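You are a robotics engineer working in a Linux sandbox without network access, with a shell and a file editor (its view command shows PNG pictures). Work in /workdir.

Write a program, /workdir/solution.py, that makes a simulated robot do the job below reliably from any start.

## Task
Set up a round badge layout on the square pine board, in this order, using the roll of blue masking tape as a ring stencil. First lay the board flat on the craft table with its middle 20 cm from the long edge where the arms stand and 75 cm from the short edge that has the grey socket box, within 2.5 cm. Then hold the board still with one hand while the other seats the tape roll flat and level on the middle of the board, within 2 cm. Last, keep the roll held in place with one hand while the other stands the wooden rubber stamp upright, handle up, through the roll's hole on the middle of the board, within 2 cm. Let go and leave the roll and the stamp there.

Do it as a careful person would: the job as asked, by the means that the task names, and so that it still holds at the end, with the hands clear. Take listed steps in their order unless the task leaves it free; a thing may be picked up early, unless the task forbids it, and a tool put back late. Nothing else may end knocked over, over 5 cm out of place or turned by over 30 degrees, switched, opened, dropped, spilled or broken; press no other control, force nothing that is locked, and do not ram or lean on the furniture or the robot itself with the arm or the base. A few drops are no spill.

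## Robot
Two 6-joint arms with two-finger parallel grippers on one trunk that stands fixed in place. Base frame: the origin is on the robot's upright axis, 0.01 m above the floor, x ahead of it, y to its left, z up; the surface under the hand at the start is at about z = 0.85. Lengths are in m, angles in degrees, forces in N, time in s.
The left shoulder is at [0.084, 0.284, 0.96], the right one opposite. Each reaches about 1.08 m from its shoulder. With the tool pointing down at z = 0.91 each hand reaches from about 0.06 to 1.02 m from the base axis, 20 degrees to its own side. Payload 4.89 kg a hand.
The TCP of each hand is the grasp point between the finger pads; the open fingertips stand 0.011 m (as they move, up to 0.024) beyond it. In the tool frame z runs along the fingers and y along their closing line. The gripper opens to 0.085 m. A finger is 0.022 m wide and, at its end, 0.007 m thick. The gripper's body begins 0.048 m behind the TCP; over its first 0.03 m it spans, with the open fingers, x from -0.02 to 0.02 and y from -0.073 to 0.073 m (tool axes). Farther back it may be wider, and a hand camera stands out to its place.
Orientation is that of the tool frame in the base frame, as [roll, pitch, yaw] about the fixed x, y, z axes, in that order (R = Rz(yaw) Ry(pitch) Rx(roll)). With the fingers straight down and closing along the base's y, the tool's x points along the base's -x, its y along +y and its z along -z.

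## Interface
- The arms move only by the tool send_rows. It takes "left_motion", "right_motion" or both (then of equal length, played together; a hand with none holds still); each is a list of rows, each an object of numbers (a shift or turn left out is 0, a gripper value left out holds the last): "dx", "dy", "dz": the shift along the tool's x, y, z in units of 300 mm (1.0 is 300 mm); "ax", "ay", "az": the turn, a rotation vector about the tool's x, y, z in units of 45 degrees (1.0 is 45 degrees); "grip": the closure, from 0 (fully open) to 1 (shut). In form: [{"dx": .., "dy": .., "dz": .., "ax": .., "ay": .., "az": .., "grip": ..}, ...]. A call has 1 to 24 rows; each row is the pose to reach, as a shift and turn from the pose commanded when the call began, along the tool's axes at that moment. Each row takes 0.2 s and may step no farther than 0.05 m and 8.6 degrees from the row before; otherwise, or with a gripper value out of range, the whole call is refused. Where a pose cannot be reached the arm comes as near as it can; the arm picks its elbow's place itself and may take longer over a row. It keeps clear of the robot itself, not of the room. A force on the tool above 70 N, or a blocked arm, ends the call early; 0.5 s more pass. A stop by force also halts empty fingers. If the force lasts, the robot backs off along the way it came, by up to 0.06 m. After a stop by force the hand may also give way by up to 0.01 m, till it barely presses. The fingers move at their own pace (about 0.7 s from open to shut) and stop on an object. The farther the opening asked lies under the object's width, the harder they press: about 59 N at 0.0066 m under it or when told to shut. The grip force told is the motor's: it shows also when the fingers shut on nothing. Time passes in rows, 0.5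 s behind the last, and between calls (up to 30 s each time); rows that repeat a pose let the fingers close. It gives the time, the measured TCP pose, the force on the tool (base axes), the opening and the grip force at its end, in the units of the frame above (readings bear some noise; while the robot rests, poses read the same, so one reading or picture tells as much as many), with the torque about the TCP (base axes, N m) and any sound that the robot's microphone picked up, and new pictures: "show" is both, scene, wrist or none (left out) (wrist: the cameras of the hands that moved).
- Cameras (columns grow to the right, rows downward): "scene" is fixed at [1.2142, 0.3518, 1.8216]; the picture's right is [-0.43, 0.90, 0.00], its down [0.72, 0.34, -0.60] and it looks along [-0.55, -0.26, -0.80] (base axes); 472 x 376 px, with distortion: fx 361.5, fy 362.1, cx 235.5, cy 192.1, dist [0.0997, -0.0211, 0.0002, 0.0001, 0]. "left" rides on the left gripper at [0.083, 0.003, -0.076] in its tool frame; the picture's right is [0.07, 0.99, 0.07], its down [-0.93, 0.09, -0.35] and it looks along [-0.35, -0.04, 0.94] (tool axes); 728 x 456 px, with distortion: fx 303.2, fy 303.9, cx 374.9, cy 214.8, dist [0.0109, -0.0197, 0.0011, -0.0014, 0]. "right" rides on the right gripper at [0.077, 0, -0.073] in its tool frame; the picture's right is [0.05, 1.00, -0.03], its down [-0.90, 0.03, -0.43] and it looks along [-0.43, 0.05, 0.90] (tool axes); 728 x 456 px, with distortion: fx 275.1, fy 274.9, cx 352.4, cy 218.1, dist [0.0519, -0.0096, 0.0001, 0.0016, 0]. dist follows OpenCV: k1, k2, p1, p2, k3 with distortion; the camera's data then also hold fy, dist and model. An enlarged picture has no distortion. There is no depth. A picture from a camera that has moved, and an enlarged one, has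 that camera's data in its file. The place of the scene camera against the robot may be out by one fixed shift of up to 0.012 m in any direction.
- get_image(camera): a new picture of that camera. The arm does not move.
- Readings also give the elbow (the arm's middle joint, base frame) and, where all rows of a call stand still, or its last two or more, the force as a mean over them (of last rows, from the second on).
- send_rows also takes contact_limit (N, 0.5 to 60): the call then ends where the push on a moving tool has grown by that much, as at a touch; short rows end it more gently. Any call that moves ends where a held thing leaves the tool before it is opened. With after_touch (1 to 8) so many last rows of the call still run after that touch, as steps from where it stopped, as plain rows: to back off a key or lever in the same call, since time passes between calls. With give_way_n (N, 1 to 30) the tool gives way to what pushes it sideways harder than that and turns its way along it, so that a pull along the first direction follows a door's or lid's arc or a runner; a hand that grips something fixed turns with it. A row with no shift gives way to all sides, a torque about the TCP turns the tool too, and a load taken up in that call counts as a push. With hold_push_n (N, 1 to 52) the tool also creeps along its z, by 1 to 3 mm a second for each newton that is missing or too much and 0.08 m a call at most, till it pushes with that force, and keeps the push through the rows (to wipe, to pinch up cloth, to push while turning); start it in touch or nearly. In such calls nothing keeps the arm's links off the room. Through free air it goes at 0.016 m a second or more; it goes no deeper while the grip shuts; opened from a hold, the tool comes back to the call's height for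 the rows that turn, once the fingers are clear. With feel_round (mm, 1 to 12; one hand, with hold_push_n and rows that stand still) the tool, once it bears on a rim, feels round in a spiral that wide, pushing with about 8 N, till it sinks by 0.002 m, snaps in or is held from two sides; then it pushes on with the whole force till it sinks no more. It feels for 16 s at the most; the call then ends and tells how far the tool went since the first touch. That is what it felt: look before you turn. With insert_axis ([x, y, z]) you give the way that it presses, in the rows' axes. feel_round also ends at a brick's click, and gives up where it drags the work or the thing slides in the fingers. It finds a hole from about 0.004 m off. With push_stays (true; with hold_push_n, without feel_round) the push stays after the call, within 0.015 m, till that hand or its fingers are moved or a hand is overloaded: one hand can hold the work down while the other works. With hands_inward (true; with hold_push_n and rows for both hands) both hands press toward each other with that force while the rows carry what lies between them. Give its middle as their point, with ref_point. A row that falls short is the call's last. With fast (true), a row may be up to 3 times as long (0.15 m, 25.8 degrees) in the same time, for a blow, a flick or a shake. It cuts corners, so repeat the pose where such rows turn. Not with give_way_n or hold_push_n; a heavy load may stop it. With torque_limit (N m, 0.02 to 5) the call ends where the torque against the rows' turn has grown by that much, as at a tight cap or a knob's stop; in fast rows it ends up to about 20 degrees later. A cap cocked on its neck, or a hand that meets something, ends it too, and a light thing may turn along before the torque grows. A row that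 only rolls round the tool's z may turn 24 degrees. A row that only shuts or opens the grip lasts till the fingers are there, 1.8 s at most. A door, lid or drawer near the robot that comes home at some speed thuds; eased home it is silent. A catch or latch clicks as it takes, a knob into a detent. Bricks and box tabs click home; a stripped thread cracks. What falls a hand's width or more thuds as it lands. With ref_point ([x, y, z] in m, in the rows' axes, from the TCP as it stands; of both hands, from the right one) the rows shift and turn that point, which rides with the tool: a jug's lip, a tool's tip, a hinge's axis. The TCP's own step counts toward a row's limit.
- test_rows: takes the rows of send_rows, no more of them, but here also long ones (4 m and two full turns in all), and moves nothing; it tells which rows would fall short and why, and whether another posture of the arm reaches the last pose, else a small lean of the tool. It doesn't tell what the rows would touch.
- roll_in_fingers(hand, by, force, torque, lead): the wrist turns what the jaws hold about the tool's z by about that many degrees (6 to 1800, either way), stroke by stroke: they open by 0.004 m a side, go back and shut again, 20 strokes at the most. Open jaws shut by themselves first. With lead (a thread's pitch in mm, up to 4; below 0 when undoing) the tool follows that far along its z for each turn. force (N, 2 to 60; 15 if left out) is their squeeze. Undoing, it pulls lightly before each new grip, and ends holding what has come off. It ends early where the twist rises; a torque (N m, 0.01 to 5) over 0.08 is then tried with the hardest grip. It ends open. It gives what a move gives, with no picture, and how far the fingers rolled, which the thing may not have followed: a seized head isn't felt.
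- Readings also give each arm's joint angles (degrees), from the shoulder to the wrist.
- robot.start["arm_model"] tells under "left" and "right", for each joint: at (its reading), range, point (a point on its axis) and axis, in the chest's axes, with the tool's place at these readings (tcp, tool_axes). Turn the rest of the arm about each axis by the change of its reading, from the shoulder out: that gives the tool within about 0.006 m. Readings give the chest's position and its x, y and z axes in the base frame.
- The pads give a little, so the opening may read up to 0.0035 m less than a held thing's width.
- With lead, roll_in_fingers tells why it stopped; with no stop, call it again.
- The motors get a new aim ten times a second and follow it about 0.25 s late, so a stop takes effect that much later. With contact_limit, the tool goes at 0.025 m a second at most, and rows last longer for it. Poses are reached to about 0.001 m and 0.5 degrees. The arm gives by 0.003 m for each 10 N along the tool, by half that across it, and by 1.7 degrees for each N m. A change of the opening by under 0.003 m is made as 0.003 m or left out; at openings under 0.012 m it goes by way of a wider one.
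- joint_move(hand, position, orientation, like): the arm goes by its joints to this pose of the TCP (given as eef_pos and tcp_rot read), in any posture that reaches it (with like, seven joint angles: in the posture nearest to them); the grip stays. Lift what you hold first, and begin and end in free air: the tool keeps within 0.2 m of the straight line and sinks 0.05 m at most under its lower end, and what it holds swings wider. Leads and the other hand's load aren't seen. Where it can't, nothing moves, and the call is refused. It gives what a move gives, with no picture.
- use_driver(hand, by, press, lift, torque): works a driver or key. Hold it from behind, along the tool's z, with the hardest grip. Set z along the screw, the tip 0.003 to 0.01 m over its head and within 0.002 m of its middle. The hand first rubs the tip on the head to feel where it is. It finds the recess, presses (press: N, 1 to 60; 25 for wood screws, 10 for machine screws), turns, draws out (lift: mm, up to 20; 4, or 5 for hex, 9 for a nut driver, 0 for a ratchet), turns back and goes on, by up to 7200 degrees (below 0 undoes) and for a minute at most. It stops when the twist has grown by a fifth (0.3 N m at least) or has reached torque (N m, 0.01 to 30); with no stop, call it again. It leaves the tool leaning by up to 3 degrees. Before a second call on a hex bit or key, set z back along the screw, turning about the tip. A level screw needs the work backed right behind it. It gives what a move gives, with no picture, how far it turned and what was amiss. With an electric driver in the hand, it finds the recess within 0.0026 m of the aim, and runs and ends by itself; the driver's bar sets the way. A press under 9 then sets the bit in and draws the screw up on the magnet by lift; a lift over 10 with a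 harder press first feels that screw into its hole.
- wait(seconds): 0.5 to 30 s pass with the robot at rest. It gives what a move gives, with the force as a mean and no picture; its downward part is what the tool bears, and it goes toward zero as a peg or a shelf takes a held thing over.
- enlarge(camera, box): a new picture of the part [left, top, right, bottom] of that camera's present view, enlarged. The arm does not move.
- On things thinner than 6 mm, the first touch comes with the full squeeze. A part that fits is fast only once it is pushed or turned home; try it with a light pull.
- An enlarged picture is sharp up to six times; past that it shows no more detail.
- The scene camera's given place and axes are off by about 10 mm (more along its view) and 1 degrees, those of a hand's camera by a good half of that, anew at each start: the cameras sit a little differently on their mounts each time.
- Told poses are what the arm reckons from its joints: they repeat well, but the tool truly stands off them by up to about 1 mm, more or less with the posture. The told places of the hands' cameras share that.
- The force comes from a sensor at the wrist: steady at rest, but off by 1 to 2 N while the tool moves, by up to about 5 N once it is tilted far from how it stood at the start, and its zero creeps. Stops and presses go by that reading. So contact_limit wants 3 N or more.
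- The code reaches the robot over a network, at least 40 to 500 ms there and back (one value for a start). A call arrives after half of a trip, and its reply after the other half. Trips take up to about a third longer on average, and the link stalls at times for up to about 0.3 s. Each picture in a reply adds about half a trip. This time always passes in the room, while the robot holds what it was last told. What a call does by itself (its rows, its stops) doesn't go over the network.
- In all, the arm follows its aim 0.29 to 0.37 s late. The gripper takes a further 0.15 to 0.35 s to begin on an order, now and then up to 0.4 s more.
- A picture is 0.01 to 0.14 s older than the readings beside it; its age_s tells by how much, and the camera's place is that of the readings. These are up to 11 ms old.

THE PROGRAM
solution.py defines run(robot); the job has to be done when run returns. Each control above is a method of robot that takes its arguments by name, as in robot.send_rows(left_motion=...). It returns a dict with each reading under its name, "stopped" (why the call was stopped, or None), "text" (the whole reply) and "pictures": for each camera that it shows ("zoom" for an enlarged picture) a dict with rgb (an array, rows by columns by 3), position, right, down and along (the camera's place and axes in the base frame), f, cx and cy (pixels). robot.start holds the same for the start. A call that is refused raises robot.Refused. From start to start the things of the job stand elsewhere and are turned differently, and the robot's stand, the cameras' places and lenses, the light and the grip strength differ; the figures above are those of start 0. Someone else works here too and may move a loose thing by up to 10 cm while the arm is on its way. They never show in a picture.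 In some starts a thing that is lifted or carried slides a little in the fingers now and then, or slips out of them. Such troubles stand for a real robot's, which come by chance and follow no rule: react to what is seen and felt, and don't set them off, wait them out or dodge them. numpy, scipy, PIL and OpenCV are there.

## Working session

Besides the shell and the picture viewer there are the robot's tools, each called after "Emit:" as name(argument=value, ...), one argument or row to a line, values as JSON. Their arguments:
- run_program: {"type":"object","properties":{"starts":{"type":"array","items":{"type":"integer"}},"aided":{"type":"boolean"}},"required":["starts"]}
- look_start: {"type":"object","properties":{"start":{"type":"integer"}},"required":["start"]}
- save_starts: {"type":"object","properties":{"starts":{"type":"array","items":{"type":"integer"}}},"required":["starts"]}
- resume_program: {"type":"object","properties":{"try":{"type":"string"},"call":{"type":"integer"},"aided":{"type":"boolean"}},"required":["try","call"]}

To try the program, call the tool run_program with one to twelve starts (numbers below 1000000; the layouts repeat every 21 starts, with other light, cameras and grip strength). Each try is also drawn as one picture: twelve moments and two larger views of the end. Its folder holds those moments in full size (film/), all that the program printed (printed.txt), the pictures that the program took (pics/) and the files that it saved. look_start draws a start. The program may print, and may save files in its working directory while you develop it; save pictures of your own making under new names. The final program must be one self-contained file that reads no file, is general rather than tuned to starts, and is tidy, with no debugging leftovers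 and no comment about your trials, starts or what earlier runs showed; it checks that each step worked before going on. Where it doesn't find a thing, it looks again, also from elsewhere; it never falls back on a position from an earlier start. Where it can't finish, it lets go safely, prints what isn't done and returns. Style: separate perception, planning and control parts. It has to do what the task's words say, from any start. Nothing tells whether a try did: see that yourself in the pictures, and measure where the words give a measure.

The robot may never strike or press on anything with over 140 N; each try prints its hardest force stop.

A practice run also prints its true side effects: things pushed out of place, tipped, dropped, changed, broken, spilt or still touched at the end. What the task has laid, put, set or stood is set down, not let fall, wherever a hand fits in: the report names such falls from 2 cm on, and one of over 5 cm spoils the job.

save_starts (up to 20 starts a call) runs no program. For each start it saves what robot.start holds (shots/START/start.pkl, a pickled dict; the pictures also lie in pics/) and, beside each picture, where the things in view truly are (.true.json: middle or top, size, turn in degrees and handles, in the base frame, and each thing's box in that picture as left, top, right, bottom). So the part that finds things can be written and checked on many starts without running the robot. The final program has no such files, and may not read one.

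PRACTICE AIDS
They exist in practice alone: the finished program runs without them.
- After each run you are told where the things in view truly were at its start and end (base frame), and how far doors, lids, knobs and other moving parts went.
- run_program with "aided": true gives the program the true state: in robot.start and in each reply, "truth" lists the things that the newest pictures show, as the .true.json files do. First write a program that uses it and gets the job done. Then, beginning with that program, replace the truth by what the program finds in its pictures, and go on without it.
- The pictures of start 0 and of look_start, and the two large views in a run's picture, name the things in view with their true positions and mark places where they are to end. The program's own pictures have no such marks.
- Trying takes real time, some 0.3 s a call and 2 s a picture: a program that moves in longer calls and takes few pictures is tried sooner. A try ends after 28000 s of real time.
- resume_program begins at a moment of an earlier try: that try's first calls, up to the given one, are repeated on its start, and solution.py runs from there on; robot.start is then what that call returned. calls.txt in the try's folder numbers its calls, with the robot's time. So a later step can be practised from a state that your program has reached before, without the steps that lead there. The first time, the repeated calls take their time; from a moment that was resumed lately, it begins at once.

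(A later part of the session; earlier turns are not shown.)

```bash
cd /workdir && ls && wc -l src/*.py && cat dev/build.sh
```

```text
dev
pics
runs
shots
solution.py
src
start0
view
  155 src/a_head.py
  142 src/c1_view.py
  163 src/c2_table.py
  320 src/c3_things.py
   60 src/c4_scene.py
   54 src/p1_arm.py
  109 src/p2_space.py
  120 src/p3_push.py
  130 src/p4_grip.py
   91 src/r1_motion.py
  303 src/r2_job.py
 1647 total
#!/bin/bash
# build.sh [dev]  -> solution.py
cd /workdir; cat src/*.py > solution.py; [ "$1" = dev ] && cat dev/tail.py >> solution.py
python -m py_compile solution.py && rm -rf __pycache__; wc -l solution.py
```

```bash
cd /workdir && cat src/a_head.py src/c1_view.py src/c2_table.py
```

```text
"""Round badge layout: board on its mark, tape roll on the board, stamp in the roll.

The file has four parts: geometry, perception, planning and control.
Lengths are in m and angles in degrees. A hand's pose is [x, y, z, yaw, pitch, roll]
in the base frame. With all three angles zero the fingers point down and the camera is on
the robot's side; a positive pitch leans the hand so that the camera comes on top.
"""
from contextlib import contextmanager, suppress
from dataclasses import dataclass, field, replace
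from itertools import combinations, permutations, product

import cv2
import numpy as np
from scipy import ndimage
from scipy.optimize import least_squares
from scipy.sparse import csr_matrix
from scipy.sparse.csgraph import dijkstra
from scipy.spatial import cKDTree
from scipy.spatial.distance import cdist
from scipy.spatial.transform import Rotation

HANDS = ("left", "right")
OTHER = {"left": "right", "right": "left"}

# The task's measures.
FROM_LONG_EDGE, FROM_SHORT_EDGE = 0.20, 0.75
BOARD_TOLERANCE, CENTRE_TOLERANCE, MOST_TILT = 0.025, 0.02, 4

# Nominal sizes of the things; their scale is measured in the pictures.
BOARD_HALF, BOARD_HEIGHT = 0.095, 0.012
ROLL_OUTER, ROLL_CORE, ROLL_HOLE, ROLL_HEIGHT = 0.056, 0.041, 0.038, 0.025
BLOCK_HALF, BLOCK_HEIGHT = (0.0305, 0.014), 0.019
KNOB_RADIUS, KNOB_HEIGHT = 0.0155, 0.0625

FULL_OPENING, FINGER_HALF_WIDTH, FINGER_THICKNESS = 0.085, 0.011, 0.007

# The part of the room that is mapped, and the map's cells.
WORKSPACE = np.array([[0.40, -0.95], [1.20, 0.95]])
MAP_CELL, MAP_LAYER = 0.005, 0.01
MAP_HEIGHTS = np.arange(0.005, 0.26, MAP_LAYER)


class Trouble(Exception):
    """A step cannot go on as planned."""


# ======================================================================================
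# Geometry
# ======================================================================================

def heading(angle):
    """Unit vectors in the plane."""
    angle = np.radians(angle)
    return np.stack([np.cos(angle), np.sin(angle)], -1)


def bearing(vector):
    vector = np.asarray(vector)
    return np.degrees(np.arctan2(vector[..., 1], vector[..., 0]))


def turned(vector, angle):
    """Plane vectors turned about the upright axis."""
    vector = np.asarray(vector, float)
    return vector[..., :1] * heading(angle) + vector[..., 1:] * heading(np.add(angle, 90))


def wrapped(angle, period=360):
    return (angle + period / 2) % period - period / 2


def length(vector):
    return np.linalg.norm(vector, axis=-1)


def unit(vector):
    return vector / np.maximum(length(vector), 1e-12)[..., None]


def at_height(xy, z):
    xy = np.asarray(xy, float)
    return np.concatenate([xy, np.broadcast_to(z, xy.shape[:-1])[..., None]], -1)


def make_pose(xy, z, yaw=0.0, pitch=0.0, roll=0.0):
    return np.array([xy[0], xy[1], z, yaw, pitch, roll], float)


def raised(pose, by):
    return pose + [0, 0, by, 0, 0, 0]


def rotation(angles):
    return Rotation.from_euler("ZYX", angles, degrees=True).as_matrix()


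FINGERS_DOWN = np.diag([-1.0, 1.0, -1.0])


def tool_axes(pose):
    """The tool's axes, as columns, for one pose or a list of poses."""
    return rotation(np.asarray(pose)[..., 3:]) @ FINGERS_DOWN


def tool_angles(axes):
    return Rotation.from_matrix(axes @ FINGERS_DOWN).as_euler("ZYX", degrees=True)


def pose_from_reading(reading, hand):
    axes = Rotation.from_euler("xyz", reading[f"{hand}_tcp_rot"], degrees=True).as_matrix()
    return np.r_[reading[f"{hand}_eef_pos"], tool_angles(axes)]


def fingertip_reach(opening):
    """How far the fingertips stand beyond the TCP; they swing on an arc as they close."""
    return np.sqrt(0.057 ** 2 - (opening / 2 - 0.006) ** 2) - 0.0329


def fingertips_at(points, angles, opening):
    """Poses with these angles whose fingertips are centred on the points and reach down to them."""
    poses = np.c_[points, angles]
    axes = tool_axes(poses)
    poses[:, :3] -= fingertip_reach(opening) * axes[:, :, 2]
    poses[:, 2] += np.abs(axes[:, 2, :2]) @ [FINGER_HALF_WIDTH, opening / 2 + FINGER_THICKNESS]
    return poses


def finger_balls(opening):
    """Balls [x, y, z, radius] in the tool frame that cover the fingers and the palm."""
    tip, y = fingertip_reach(opening), opening / 2
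    one = [[x, y + 0.005, tip - back, 0.0075]
           for x in (-0.005, 0.005) for back in (0.007, 0.018, 0.03)]
    one += [[0, y + 0.016, tip - 0.048, 0.018], [0, y / 2 + 0.032, -0.06, 0.02],
            [0, y / 2 + 0.008, -0.055, 0.02], [0, 0.05, -0.088, 0.02]]
    return np.vstack([one, np.multiply(one, [1, -1, 1, 1]), [0, 0, -0.07, 0.024]])


# Balls in the tool frame round the gripper's barrel, its cable box and the camera.
BARREL_BALLS = np.array(
    [[0, 0, -z, 0.043] for z in (0.115, 0.15, 0.185, 0.22, 0.26)]
    + [[-0.04, 0, -0.095, 0.025], [-0.04, 0, -0.12, 0.025],
       [0.085, 0, -0.088, 0.029], [0.055, 0, -0.11, 0.016]])
BARREL_RIM = np.array([[*(0.028 * heading(angle)), -0.078, 0.01] for angle in range(-75, 76, 30)])


def between(poses, step, turn=6.0):
    """Poses along straight lines through the given ones, without the first."""
    path = []
    for start, end in zip(poses[:-1], poses[1:]):
        change = end - start
        count = int(np.ceil(max(length(change[:3]) / step, np.abs(change[3:]).sum() / turn, 1)))
        path.append(start + np.arange(1, count + 1)[:, None] / count * change)
    return np.vstack(path)


# ======================================================================================
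# Perception
# ======================================================================================

class View:
    """One picture of a hand camera and the means to project into it."""

    def __init__(self, picture, hand, pose, opening):
        self.hand, self.pose, self.opening = hand, pose, opening
        self.rgb = np.ascontiguousarray(picture["rgb"], np.uint8)
        self.told_place = np.array(picture["position"], float)
        axes = np.array([picture["right"], picture["down"], picture["along"]], float).T
        self.told_axes = Rotation.from_matrix(axes).as_matrix()
        self.place, self.axes = self.told_place, self.told_axes
        self.focal = np.array([picture["f"], picture.get("fy", picture["f"])], float)
        self.centre = np.array([picture["cx"], picture["cy"]], float)
        self.dist = np.array(picture.get("dist", np.zeros(5)), float)
        self.free_depth = np.full(self.rgb.shape[:2], np.inf, np.float32)
        balls = np.vstack([finger_balls(opening), BARREL_RIM])
        self.hide(pose[:3] + balls[:, :3] @ tool_axes(pose).T, balls[:, 3] + 0.007)
        # Brightness, yellowness and redness, as logarithms: light shifts them evenly.
        red, green, blue = cv2.split(np.log(cv2.GaussianBlur(self.rgb + np.float32(6), (0, 0), 0.7)))
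        self.tones = cv2.merge([(red + 2 * green + blue) / 4, (red + green) / 2 - blue, red - green])
        self.paper = None

    def balance(self, paper):
        """Make the tones zero on the paper that covers the table."""
        self.paper = paper
        self.tones -= paper

    def correct(self, mount):
        """Apply a correction of the mount: a shift and a turn in the camera's own axes."""
        self.place = self.told_place + self.told_axes @ mount[:3]
        self.axes = self.told_axes @ Rotation.from_rotvec(mount[3:]).as_matrix()

    def hide(self, centres, radii):
        """Leave out what lies behind these balls."""
        for centre, radius in zip(centres, radii):
            sight = unit(centre - self.place)
            if sight @ self.axes[:, 2] > 0.35:
                side = unit(np.cross(sight, self.axes[:, 0]))
                rim = centre + radius * heading(np.arange(0, 360, 20)) @ [side, np.cross(sight, side)]
                cover = cv2.fillPoly(np.full_like(self.free_depth, np.inf),
                                     [self.project(rim)[0].astype(np.int32)],
                                     (centre - self.place) @ self.axes[:, 2] - radius)
                self.free_depth = np.minimum(self.free_depth, cover)

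    def project(self, points):
        """Pixels of the points, and whether each is in sight."""
        local = ((points - self.place) @ self.axes).astype(np.float32)
        depth = np.maximum(local[..., 2], 1e-3)
        x, y = local[..., 0] / depth, local[..., 1] / depth
        k1, k2, p1, p2, k3 = self.dist.tolist()
        r2 = np.minimum(x * x + y * y, 2.6)
        radial = 1 + r2 * (k1 + r2 * (k2 + r2 * k3)) + 2 * (p1 * y + p2 * x)
        pixels = np.stack([x * radial + p2 * r2, y * radial + p1 * r2], -1)
        pixels = pixels * self.focal.astype(np.float32) + self.centre.astype(np.float32)
        rows, columns = self.free_depth.shape
        column = np.clip(pixels[..., 0], 0, columns - 1).astype(int)
        row = np.clip(pixels[..., 1], 0, rows - 1).astype(int)
        inside = (r2 < 2.5) & (column > 0) & (column < columns - 2) & (row > 0) & (row < rows - 2)
        return pixels, inside & (depth < self.free_depth[row, column])

    def sample(self, points, image=None):
        """The tones, or another image of this view, at the points; and which are in sight."""
        image = self.tones if image is None else image
        pixels, seen = self.project(points)
        grid = np.resize(pixels, (seen.size // 1024 + 1, 1024, 2))
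        values = cv2.remap(image, grid, None, cv2.INTER_LINEAR, borderMode=cv2.BORDER_REPLICATE)
        values = values.reshape(-1, *image.shape[2:])[:seen.size]
        return values.reshape(seen.shape + image.shape[2:]), seen

    def sight_lines(self, pixels):
        """Unit vectors through the pixels, in the camera's axes."""
        flat = ((np.asarray(pixels, float) - self.centre) / self.focal).reshape(-1, 1, 2)
        flat = cv2.undistortPointsIter(flat, np.eye(3), self.dist, None, None,
                                       (cv2.TERM_CRITERIA_COUNT, 20, 0))
        return unit(at_height(flat[:, 0], 1))


def matched_sight_lines(views):
    """Features that two pictures share: the pictures' numbers and the two sight lines."""
    sift, features = cv2.SIFT_create(1500, contrastThreshold=0.012), []
    for view in views:
        grey = cv2.createCLAHE(2.0, (6, 4)).apply(cv2.cvtColor(view.rgb, cv2.COLOR_RGB2GRAY))
        points, marks = sift.detectAndCompute(grey, np.uint8(np.isinf(view.free_depth)))
        features.append((view.sight_lines([point.pt for point in points]),
                         np.sqrt(marks / marks.sum(1, keepdims=True))))
    numbers, lines = [], []
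    for i, j in combinations(range(len(views)), 2):
        for best, second in cv2.BFMatcher().knnMatch(features[i][1], features[j][1], k=2):
            if best.distance < 0.75 * second.distance:
                numbers.append((i, j))
                lines.append((features[i][0][best.queryIdx], features[j][0][best.trainIdx]))
    return np.array(numbers), np.array(lines)


def calibrate_mount(views):
    """The mount correction that makes matched sight lines meet, and where they meet."""
    numbers, lines = matched_sight_lines(views)
    usual = np.r_[[0.005] * 3, [0.01] * 3]

    def rays(mount):
        for view in views:
            view.correct(mount)
        axes = np.array([view.axes for view in views])[numbers]
        return (np.array([view.place for view in views])[numbers],
                np.einsum("mkij,mkj->mki", axes, lines))

    def misses(mount):
        origin, ray = rays(mount)
        normal = np.cross((origin[:, 1] - origin[:, 0])[:, None], ray)
        return views[0].focal[0] * (normal[:, 0] * ray[:, 1]).sum(1) / length(length(normal))

    mount = np.zeros(6)
    for gate, scale in ((15, 3.0), (4, 0.8), (1.5, 0.4)):
        keep = np.abs(misses(mount)) < gate
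        mount = least_squares(lambda m: np.r_[misses(m)[keep], 0.3 * scale * m / usual], mount,
                              loss="cauchy", f_scale=scale, x_scale=usual).x
    origin, ray = rays(mount)
    normal = np.cross(ray[:, 0], ray[:, 1])
    far = (np.cross(origin[:, 1] - origin[:, 0], ray[:, 1]) * normal).sum(1) / length(normal) ** 2
    good = (np.abs(misses(mount)) < 1) & (length(normal) > 0.2) & (far > 0)
    return mount, (origin[:, 0] + far[:, None] * ray[:, 0])[good]


class Camera:
    """A hand's camera, calibrated from a series of its own views."""

    def __init__(self, views):
        self.views = views
        self.mount, self.features = calibrate_mount(views)
        axes = tool_axes(views[0].pose)
        self.eye = (views[0].place - views[0].pose[:3]) @ axes
        # The middle of that part of the picture which the fingers leave free.
        self.sight = views[0].axes @ unit(np.array([0, -0.12, 1])) @ axes

    def adjust(self, view):
        view.correct(self.mount)
        view.balance(np.median([each.paper for each in self.views], 0))


def plane_grid(low, high, cell):
    return np.stack(np.meshgrid(np.arange(low[0], high[0], cell),
                                np.arange(low[1], high[1], cell), indexing="ij"), -1)


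def balance_on(views, points):
    """Balance the views of one camera, given points that mostly lie on the table's paper."""
    samples = [tones[seen] for tones, seen in (view.sample(points) for view in views)]
    for view, own in zip(views, samples):
        view.balance(np.median(own if len(own) > 30 else np.vstack(samples), 0))


def mosaic(views, grid, z):
    """The median tones on a level plane, zero where no view shows it."""
    layers, sights = [], []
    for view in views:
        tones, seen = view.sample(at_height(grid, z))
        seen &= length(grid - view.place[:2]) < 1.5 * (view.place[2] - z)
        layers.append(np.where(seen[..., None], tones, np.inf))
        sights.append(seen)
    layers, count = np.sort(layers, 0), np.sum(sights, 0)[None, ..., None]
    middle = sum(np.take_along_axis(layers, index // 2, 0) for index in (count - 1, count)) / 2
    return np.where(count > 0, middle, 0)[0].astype(np.float32), count[0, ..., 0] > 0


@dataclass
class Table:
    """The top, from the corner between the near long edge and the short edge on the right."""
    corner: np.ndarray
    yaw: float
    z: float

    def local(self, xy):
        """Distances from the long edge and from the short edge."""
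        return turned(xy - self.corner, -self.yaw)

    def place(self, local):
        return self.corner + turned(local, self.yaw)


def table_from_edges(views, z, cell=0.003):
    """The two edges at which the paper ends and the greyer floor begins, or None."""
    grid = plane_grid(*WORKSPACE, cell)
    tones, seen = mosaic(views, grid, z)
    slope = np.stack(np.gradient(cv2.GaussianBlur(np.clip(tones[..., 1], -0.2, 0), (0, 0), 1)), -1)
    edge = (length(slope) > 0.008) & ndimage.binary_erosion(seen, iterations=4)

    def strongest_line(angle, among):
        offset = grid[among] @ heading(angle)
        votes = np.bincount(np.round((offset + 2) / 0.001).astype(int),
                            slope[among] @ heading(angle), 4000)
        votes = ndimage.gaussian_filter1d(votes, 2.5)
        return votes.max(), votes.argmax() * 0.001 - 2

    yaw = max(np.arange(-20, 20, 0.1), key=lambda angle: strongest_line(angle, edge)[0])
    long_votes, long_edge = strongest_line(yaw, edge)
    depth = grid @ heading(yaw) - long_edge
    short_votes, short_edge = strongest_line(yaw + 90, edge & (depth > 0) & (depth < 0.28))
    if long_votes < 2 or short_votes < 0.5:
        return None
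    return Table(turned([long_edge, short_edge], yaw), yaw, z)


def find_table(views, features):
    """The top's height from the features on it, then its edges."""
    levels = np.arange(0.78, 0.94, 0.0005)
    z = levels[np.exp(-0.5 * ((features[:, 2] - levels[:, None]) / 0.002) ** 2).sum(1).argmax()]
    under_hands = np.array([view.pose[:2] for view in views])
    middle = plane_grid(np.percentile(under_hands, [45, 0], 0).diagonal(), under_hands.max(0), 0.01)
    for hand in HANDS:
        balance_on([view for view in views if view.hand == hand], at_height(middle, z))
    table = table_from_edges(views, z)
    if table is None:
        return None
    # A camera in front of the table takes the table's side for more of the top.
    overhead = [view for view in views if table.local(view.place[:2])[0] > 0]
    return (table_from_edges(overhead, z) if overhead else None) or table


def shows_socket_box(views, table):
    """Whether something grey of a socket box's width stands on the table's short edge."""
    band = table.place(plane_grid((0.02, 0.008), (0.6, 0.024), 0.004))
    grey = (mosaic(views, band, table.z)[0][..., 1] < -0.1).mean(1) > 0.7
    return ndimage.binary_erosion(grey, np.ones(15)).any()


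def disc(width):
    return cv2.getStructuringElement(cv2.MORPH_ELLIPSE, (width, width))


def unlike_paper(view):
    """The pixels that show something else than the paper, in light or shade."""
    tones = cv2.GaussianBlur(view.tones, (0, 0), 1.0)
    # The light's colour drifts over the table: compare with the paper nearby.
    likely = (np.abs(tones) < (0.85, 0.13, 0.06)).all(-1) & (tones[..., 1] < 0.06)
    weight = cv2.blur(likely.astype(np.float32), (71, 71))[..., None]
    nearby = cv2.blur(tones * likely[..., None], (71, 71)) / (weight + 0.05)
    _, yellow, red = cv2.split(tones - nearby)
    glare = cv2.dilate(view.rgb.max(2), disc(5)) > 250
    tinted = (yellow < -0.06) | (yellow > 0.18) | (np.abs(red) > np.where(glare, 0.2, 0.065))
    odd = (tinted | (tones[..., 0] < -0.85)).astype(np.uint8)
    odd = cv2.morphologyEx(odd, cv2.MORPH_OPEN, np.ones((3, 3)))
    return cv2.dilate(cv2.morphologyEx(odd, cv2.MORPH_CLOSE, disc(11)), np.ones((3, 3)))


class Silhouettes:
    """What one view shows of the table's plane: paper or board, something else, or nothing."""
    low, high = WORKSPACE[0], WORKSPACE[1] + 0.25
    UNSEEN, CLEAR, EXPLAINED, UNEXPLAINED = range(4)

    def __init__(self, view, table, board):
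        grid = plane_grid(self.low, self.high, MAP_CELL / 2)
        points = at_height(grid, table.z)
        odd, seen = view.sample(points, unlike_paper(view))
        wood = length(grid - board.xy) < board.radius + 0.02
        wood[wood] = board.coloured(view.sample(points[wood])[0]) & (board.distance(points[wood]) < 0.012)
        seen &= ((table.local(grid) > 0.004) & (table.local(grid) < (0.75, 1.75))).all(-1)
        self.marks = np.uint8(seen * np.where((odd == 0) | wood, self.CLEAR, self.UNEXPLAINED))
        self.nadir, self.height = (view.place[:2] - self.low) / MAP_CELL, view.place[2] - table.z

    def _casting(self, height):
        spread = self.height / max(self.height - height, 1e-3)
        return 2 * np.c_[spread * np.eye(2), (1 - spread) * self.nadir[::-1]]

    def behind(self, shape, height):
        """The marks that lie behind the map's cells at this height."""
        return cv2.warpAffine(self.marks, self._casting(height), shape[::-1],
                              flags=cv2.INTER_NEAREST | cv2.WARP_INVERSE_MAP)

    def explain(self, solid, height):
        cast = cv2.warpAffine(cv2.dilate(np.uint8(solid), disc(5)), self._casting(height),
                              self.marks.shape[::-1])
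        self.marks[(cast > 0) & (self.marks == self.UNEXPLAINED)] = self.EXPLAINED


def height_map(views, table, board):
    """How high something stands on each cell of the map, built up layer by layer.

    A cell is solid if hardly any view sees the paper through it and if it, or a cell near it,
    accounts for parts of the silhouettes that nothing lower accounts for. With strong evidence
    it needs nothing under it, since the paper shows through clear bottles.
    """
    over_table = (table.local(plane_grid(*WORKSPACE, MAP_CELL)) > 0).all(-1)
    silhouettes = [Silhouettes(view, table, board) for view in views]
    layers, heights = [], np.zeros(over_table.shape)
    for height in MAP_HEIGHTS:
        marks = np.array([each.behind(over_table.shape, height) for each in silhouettes])
        sights, clear = (marks != Silhouettes.UNSEEN).sum(0), (marks == Silhouettes.CLEAR).sum(0)
        below = layers[-1] if layers else np.zeros_like(over_table)
        hull = over_table & (clear <= 0.18 * sights) & ((sights >= 3) | below)
        fresh = np.float32(hull & (marks == Silhouettes.UNEXPLAINED))
        witnesses = np.sum([cv2.boxFilter(each, -1, (17, 17), normalize=False) > 2.5 for each in fresh], 0)
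        rooted = hull & ndimage.binary_dilation(below)
        free_standing = ndimage.binary_opening(fresh.sum(0) >= 2, np.ones((2, 2))) & (witnesses >= 3)
        sure = free_standing | (rooted & (witnesses >= np.minimum((sights - 1) / 4, 2)))
        layers.append(ndimage.binary_dilation(sure, iterations=10, mask=rooted))
        heights[layers[-1]] = height + MAP_LAYER / 2
        if len(layers) > 3:
            for each in silhouettes:
                each.explain(layers[-4], height - 3 * MAP_LAYER)
    return heights
```

```bash
cd /workdir && cat src/c3_things.py src/c4_scene.py
```

```text
def circle(radius, z, count=48):
    """Points of a level circle and its tangents, anticlockwise from above."""
    angles = np.arange(count) * 360 / count
    return at_height(radius * heading(angles), z), at_height(heading(angles + 90), 0)


def segment(start, end, count):
    points = np.linspace(start, end, count + 2)[1:-1]
    return points, np.broadcast_to(unit(np.subtract(end, start)), points.shape)


def joined(curves):
    return tuple(np.concatenate(part) for part in zip(*curves))


@dataclass
class Thing:
    """A thing's pose. Each kind tells how it differs from its ground and how it is outlined."""
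    foot: np.ndarray = field(default_factory=lambda: np.zeros(3))
    axes: np.ndarray = field(default_factory=lambda: np.eye(3))
    scale: float = 1.0
    support: float = 0.0

    # A step in the tones counts as an edge where its weighted length is over 1.
    edge_weights = np.float32([16, 25, 30])
    least_in_sight, least_support = 0.6, 0.75

    @staticmethod
    def edge_step(outward_slope):
        return length(outward_slope)

    @staticmethod
    def coloured(tones):
        return (tones[..., 1] > -0.08) & (tones[..., 0] > -0.9) & (np.abs(tones[..., 2]) < 0.35)

    @classmethod
    def postures(cls):
        """Ways in which the thing may come to rest over the origin."""
        return [cls()]

    def placed(self, xy, z, yaw):
        """The thing turned about the origin and shifted from there."""
        turn = rotation([yaw, 0, 0])
        return replace(self, foot=at_height(xy, z) + turn @ self.foot, axes=turn @ self.axes)

    @property
    def xy(self):
        return self.foot[:2]

    @property
    def yaw(self):
        return bearing(self.axes[:2, 0])

    @property
    def tilt(self):
        return np.degrees(np.arccos(np.clip(self.axes[2, 2], -1, 1)))

    def world(self, local):
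        return self.foot + self.scale * np.asarray(local) @ self.axes.T

    def local(self, points):
        return (points - self.foot) @ self.axes / self.scale

    def distance(self, points):
        return self.scale * self.own_distance(self.local(points))

    def contour(self, view):
        """Points of the outline in this view and their outward normals, across the sight."""
        points, tangents = self.outline(self.local(view.place))
        points = self.world(points)
        return points, unit(np.cross(points - view.place, tangents @ self.axes.T))


class Board(Thing):
    name = "board"
    least_in_sight, least_support = 0.78, 0.8
    yaws, radius = np.arange(0, 90, 2.5), BOARD_HALF * 2 ** 0.5
    corners = radius * heading(np.arange(45, 450, 90))

    @staticmethod
    def slices(xy):
        return [(BOARD_HEIGHT, np.abs(xy).max(-1) < BOARD_HALF)]

    def outline(self, eye):
        corners = at_height(self.corners, BOARD_HEIGHT)
        return joined(segment(start, end, 20) for start, end in zip(corners, corners[1:]))

    @staticmethod
    def own_distance(local):
        return box_distance(local, (BOARD_HALF, BOARD_HALF), BOARD_HEIGHT)


class Roll(Thing):
    name = "tape roll"
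    edge_weights = np.float32([0, 6, 0])
    least_in_sight = 0.45
    yaws, radius = [0], ROLL_OUTER
    grip_centre = np.array([0, 0, ROLL_HEIGHT / 2])
    balls = np.c_[circle(ROLL_OUTER - 0.011, ROLL_HEIGHT / 2, 16)[0], np.full(16, 0.013)]

    @staticmethod
    def edge_step(outward_slope):
        return outward_slope[..., 1]

    @staticmethod
    def coloured(tones):
        return tones[..., 1] < -0.4

    @staticmethod
    def slices(xy):
        return [(ROLL_HEIGHT, (length(xy) > ROLL_CORE) & (length(xy) < ROLL_OUTER))]

    def outline(self, eye):
        outer, tangents = circle(ROLL_OUTER, ROLL_HEIGHT)
        outer[outer[:, :2] @ eye[:2] > ROLL_OUTER ** 2, 2] = 0
        return joined([(outer, tangents), (circle(ROLL_CORE, ROLL_HEIGHT)[0], -tangents)])

    @staticmethod
    def own_distance(local):
        off_wall = length(local[..., :2]) - (ROLL_OUTER + ROLL_HOLE) / 2
        section = np.stack([off_wall, np.zeros_like(off_wall), local[..., 2]], -1)
        return box_distance(section, ((ROLL_OUTER - ROLL_HOLE) / 2, 1), ROLL_HEIGHT)


class Stamp(Thing):
    name = "stamp"
    radius = np.hypot(*BLOCK_HALF)
    knob = grip_centre = np.array([0, 0, KNOB_HEIGHT])
    balls = np.vstack([np.c_[circle(radius - 0.011, 0.01, 10)[0], np.full(10, 0.011)],
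                       [0, 0, 0.035, 0.011], [*knob, KNOB_RADIUS]])

    @property
    def yaws(self):
        return np.arange(0, 360 if self.tilt else 180, 7.5)

    @classmethod
    def postures(cls):
        postures = [cls()]
        for tilt, way in product((22, 44, 66, 88, 108), np.eye(3)[1:]):
            axes = rotation(tilt * way)
            lowest = min(axes[2, 2], 0) * BLOCK_HEIGHT - np.abs(axes[2, :2]) @ BLOCK_HALF
            lowest = min(lowest, axes[2, 2] * KNOB_HEIGHT - KNOB_RADIUS)
            postures.append(cls(-at_height(axes[:2, 2] * 0.6 * KNOB_HEIGHT, lowest), axes))
        return postures

    def slices(self, xy):
        block, knob = self.world([[0, 0, 0.7 * BLOCK_HEIGHT], self.knob])
        upright_lines = np.array([at_height(xy, z) for z in block[2] + np.arange(-0.03, 0.03, 0.004)])
        over_block = box_distance(self.local(upright_lines), BLOCK_HALF, BLOCK_HEIGHT).min(0) < 0.001
        return [(block[2], over_block), (knob[2], length(xy - knob[:2]) < KNOB_RADIUS)]

    def outline(self, eye):
        half = np.array([*BLOCK_HALF, BLOCK_HEIGHT / 2 - 0.002])
        middle = np.array([0, 0, BLOCK_HEIGHT / 2 + 0.001])
        faces = np.vstack([np.eye(3), -np.eye(3)])
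        shown = faces @ (eye - middle) > np.tile(half, 2)
        edges = []
        for front, back in product(faces[shown], faces[~shown]):
            along = np.cross(front, back) * half
            if along.any():
                edge = middle + (front + back) * half
                edges.append(segment(edge - along, edge + along, int(length(along) / 0.002)))
        block, block_tangents = joined(edges)
        sight = unit(self.knob - eye)
        side = unit(np.cross(sight, [1, 0.1, 0]))
        frame = np.array([side, np.cross(side, sight), sight])
        knob, knob_tangents = (part @ frame for part in circle(KNOB_RADIUS, 0, 36))
        points = np.vstack([block, knob + self.knob])
        tangents = np.vstack([block_tangents, knob_tangents])
        # Keep the points beside which the eye looks past the stamp.
        beside = points + 0.003 * unit(np.cross(points - eye, tangents))
        ray = beside[:, None] + np.arange(-0.08, 0.08, 0.004)[:, None] * unit(beside - eye)[:, None]
        free = self.own_distance(ray).min(1) > 0
        return points[free], tangents[free]

    @classmethod
    def own_distance(cls, local):
        girth = np.interp(local[..., 2], [0, 0.001, 0.038, KNOB_HEIGHT, KNOB_HEIGHT + 0.001],
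                          [-1, 0.009, 0.007, KNOB_RADIUS, -1])
        return np.minimum.reduce([box_distance(local, BLOCK_HALF, BLOCK_HEIGHT),
                                  length(local[..., :2]) - girth,
                                  length(local - cls.knob) - KNOB_RADIUS])


def box_distance(local, half, height):
    """The signed distance from a box that stands on the origin."""
    beyond = np.abs(local - [0, 0, height / 2]) - [*half, height / 2]
    return length(np.maximum(beyond, 0)) + np.minimum(beyond.max(-1), 0)


def edge_directions(image):
    """Per pixel the direction of its edge as a doubled angle, with the edge's squared step."""
    down, across = (np.atleast_3d(slope) for slope in np.gradient(image, axis=(0, 1)))
    return np.stack([down * down - across * across, 2 * down * across]).sum(-1)


def plane_evidence(kind, views, grid, z):
    """On a level plane: the views' mean edge directions, and how often it has the kind's colour."""
    edges = np.zeros((2,) + grid.shape[:2], np.float32)
    colour, count = np.zeros((2,) + grid.shape[:2], np.float32)
    for view in views:
        tones, seen = view.sample(at_height(grid, z))
        seen &= length(grid - view.place[:2]) < (1.2 if len(views) > 1 else 3) * (view.place[2] - z)
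        seen = cv2.erode(seen.astype(np.uint8), np.ones((3, 3)))
        found = edge_directions(cv2.GaussianBlur(tones, (0, 0), 0.8) * kind.edge_weights)
        edges += seen * found / (np.hypot(*found) + 0.12)
        colour += seen * kind.coloured(tones)
        count += seen
    return edges / np.maximum(count, max(1, len(views) / 6)), (colour + 0.01) / (count + 0.01)


def likely_places(model, views, region, z, cell=0.002):
    """The few places on a ground at which the pictures show most of the model's outline."""
    grid = plane_grid(*region, cell)
    reach = cell * np.ceil(model.radius / cell + 10)
    patch = plane_grid((-reach, -reach), (reach + cell / 2,) * 2, cell)
    slices = [(plane_evidence(model, views, grid, z + height), np.float32(shape))
              for height, shape in model.slices(patch)]
    scores = np.ones((len(model.yaws),) + grid.shape[:2], np.float32)

    def matched(image, kernel):
        return cv2.filter2D(image, -1, kernel, borderType=cv2.BORDER_CONSTANT)

    for score, yaw in zip(scores, model.yaws):
        for (edges, colour), shape in slices:
            shape = cv2.GaussianBlur(ndimage.rotate(shape, yaw, reshape=False, order=1), (0, 0), 1)
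            border = edge_directions(shape)
            outlined = sum(map(matched, edges, border)) / np.hypot(*border).sum()
            score *= np.maximum(outlined, 0) * (matched(colour, shape) / shape.sum()) ** 2
    best, yaws = scores.max(0), np.take(model.yaws, scores.argmax(0))
    peaks = np.argwhere((best == ndimage.maximum_filter(best, 5)) & (best > 0.4 * best.max()))
    peaks = sorted(map(tuple, peaks), key=lambda peak: -best[peak])[:10]
    return [replace(model.placed(grid[peak], z, yaws[peak]), support=best[peak]) for peak in peaks]


def measure_edges(thing, view, reach):
    """For the outline's points in sight: the offset of the best edge nearby and its step."""
    points, normals = thing.contour(view)
    pixel = length(thing.foot - view.place) / view.focal[0]
    blur = max(reach / 6, 0.7 * pixel)
    offsets = np.arange(-reach - 2 * blur, reach + 2.25 * blur, blur / 2)
    along = unit(np.cross(normals, points - view.place))
    strip = (points[:, None, None] + offsets[:, None, None] * normals[:, None, None]
             + np.arange(-3, 4)[:, None] * blur * along[:, None, None])
    tones, seen = view.sample(strip)
    seen = seen.all((1, 2))
    tones = tones[seen] * thing.edge_weights * 2.5 * np.hypot(1, 1.3 * pixel / blur)
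    slope = 2 * ndimage.gaussian_filter1d(tones.mean(2), 2, axis=1, order=1, mode="nearest")
    drift = ndimage.gaussian_filter1d(tones[:, :, -1] - tones[:, :, 0], 2, axis=1) / 6
    step = thing.edge_step(slope) - 1.5 * length(drift)
    peak = (step * np.exp(-0.5 * (offsets / reach) ** 2))[:, 4:-4].argmax(1) + 4
    before, top, after = (step[np.arange(len(peak)), peak + shift] for shift in (-1, 0, 1))
    fine = np.clip((after - before) / np.maximum(4 * top - 2 * before - 2 * after, 1e-9), -1, 1)
    return points[seen], normals[seen], offsets[peak] + fine * blur / 2, top


def share_in_sight(thing, view):
    points, normals = thing.contour(view)
    return view.project(points + 0.004 * normals)[1].mean()


# How far a fit is expected to shift a thing along x, y and z, turn it about them and scale it.
LEVEL = np.array([0.01, 0.01, 0, 0, 0, 0.3, 0.015])
ASKEW = np.array([0.01, 0.01, 0.003, 0.1, 0.1, 0.3, 0])
IN_HAND = np.array([0.0003, 0.0003, 0.001, 0.03, 0.03, 0.03, 0])


def fit_outline(thing, views, freedom=LEVEL, first_reach=0.006, pivot=None):
    """Shift the thing, turn it about the pivot and scale it till its outline lies on the edges."""
    total, noise = np.zeros(7), 0.001
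    for reach in np.geomspace(first_reach, 0.0035, round(first_reach / 0.0015)):
        points, normals, offsets, steps = joined(measure_edges(thing, view, reach) for view in views)
        if len(points) < 15:
            return replace(thing, support=0.0)
        centre = thing.foot if pivot is None else pivot
        arms = points - centre
        slopes = np.c_[normals, np.cross(arms, normals), (arms * normals).sum(1)] * freedom
        trust, change = np.clip(steps - 0.3, 0, 1), np.zeros(7)
        for spread in np.geomspace(reach, 0.0008, 6):
            weighted = slopes.T * trust / (1 + ((offsets - slopes @ change) / spread) ** 2) / noise ** 2
            change = np.linalg.solve(weighted @ slopes + np.eye(7), weighted @ offsets - total)
        on_edge = (np.abs(offsets - slopes @ change) < 0.002) & (steps > 0.6)
        total += change
        shift, turn, (growth,) = np.split(change * freedom, [3, 6])
        turn = Rotation.from_rotvec(turn).as_matrix()
        thing = replace(thing, foot=centre + shift + turn @ (thing.foot - centre), axes=turn @ thing.axes,
                        scale=thing.scale * (1 + growth), support=on_edge.mean())
    return thing if abs(thing.scale - 1) < 0.1 else replace(thing, support=0.0)


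def best_supported(fits):
    fits = [fit for fit in fits if fit.support > fit.least_support]
    return max(fits, key=lambda fit: fit.support, default=None)


def clear_views(thing, views):
    """The three nearest views that show enough of the thing."""
    views = [view for view in views if share_in_sight(thing, view) > thing.least_in_sight]
    return sorted(views, key=lambda view: length(view.place[:2] - thing.xy))[:3]


def find_level(guesses, views):
    """The guess that the views bear out best once it is shifted on its ground, or None."""
    found = []
    for guess in guesses:
        fits = [fit_outline(guess, [view]) for view in clear_views(guess, views)]
        if fits and np.median([fit.support for fit in fits]) > guess.least_support - 0.15:
            found += fits
    return best_supported(found)


def find_askew(kind, views, region, grounds):
    """A thing that has fallen over or leans on something, from several views; or None."""
    guesses = [guess for model, z in product(kind.postures(), grounds)
               for guess in likely_places(model, views, region, z)]
    guesses = sorted(guesses, key=lambda guess: -guess.support)[:16]
    return best_supported(fit_outline(guess, clear, ASKEW, 0.012) for guess in guesses
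                          if len(clear := clear_views(guess, views)) > 1)


class Scene:
    """What is known of the work place: the table, the job's things and the clutter."""

    def __init__(self, table, things, heights):
        self.table, self.things = table, things
        self.mark = table.place([FROM_LONG_EDGE, FROM_SHORT_EDGE])
        cells, clutter = plane_grid(*WORKSPACE, MAP_CELL), heights > 0
        for thing in things.values():
            own = thing.distance(at_height(cells, table.z + 0.005)) < 0.012
            clutter &= ~ndimage.binary_fill_holes(own)
        patches, _ = ndimage.label(clutter, np.ones((3, 3)))
        clutter &= (np.bincount(patches.ravel()) >= 10)[patches]
        self.clutter_outlines = cells[clutter & ~ndimage.binary_erosion(clutter)]
        # A tall thing may be a bottle, with a nozzle too thin to show in the silhouettes.
        tops = heights * clutter + 0.035 * ndimage.binary_erosion(heights > 0.145)
        solid = np.arange(MAP_HEIGHTS[0], 0.42, MAP_LAYER) < tops[..., None]
        self.distances = ndimage.distance_transform_edt(~solid, (MAP_CELL, MAP_CELL, MAP_LAYER))

    def clutter_distance(self, points):
        origin = at_height(WORKSPACE[0], self.table.z + MAP_HEIGHTS[0])
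        index = (points - origin) / (MAP_CELL, MAP_CELL, MAP_LAYER)
        return ndimage.map_coordinates(self.distances, np.moveaxis(index, -1, 0), order=1, mode="nearest")

    @property
    def board_middle(self):
        return self.things[Board].world([0, 0, BOARD_HEIGHT])

    def ground(self, xy):
        """The height of the table or the board under these points."""
        on_board = self.things[Board].distance(at_height(xy, self.table.z + 0.005)) < 0
        return np.where(on_board, self.board_middle[2], self.table.z)

    def in_place(self, kind):
        """Whether the thing is where the task wants it, with a margin for errors of sight."""
        thing = self.things[kind]
        if kind is Board:
            return length(thing.xy - self.mark) < 0.7 * BOARD_TOLERANCE
        return thing.tilt < MOST_TILT and length(thing.foot - self.board_middle) < 0.6 * CENTRE_TOLERANCE

    def update(self, kind, views, within):
        """Look for the thing round its last known place; whether it was found."""
        last, grounds = self.things[kind], (self.table.z, self.board_middle[2])
        region = np.clip(last.xy + np.c_[[-1, 1]] * (within + kind.radius), *WORKSPACE)
        if kind is Board:
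            guesses = likely_places(Board(), views, region, self.table.z)
        else:
            guesses = [guess for z in grounds for guess in likely_places(kind(), views, region, z)
                       if self.ground(guess.xy) == z]
        found = find_level([*guesses, last], views)
        if found is None and kind is not Board and len(views) > 1:
            found = find_askew(kind, views, region, (*grounds, grounds[1] + ROLL_HEIGHT))
        self.things[kind] = found or last
        return found is not None

    def contradicts(self, kind, view):
        """Whether the view shows that the thing is no longer where it was."""
        _, _, offsets, steps = measure_edges(self.things[kind], view, 0.007)
        return len(steps) > 12 and ((np.abs(offsets) < 0.006) & (steps > 0.6)).mean() < 0.6
```

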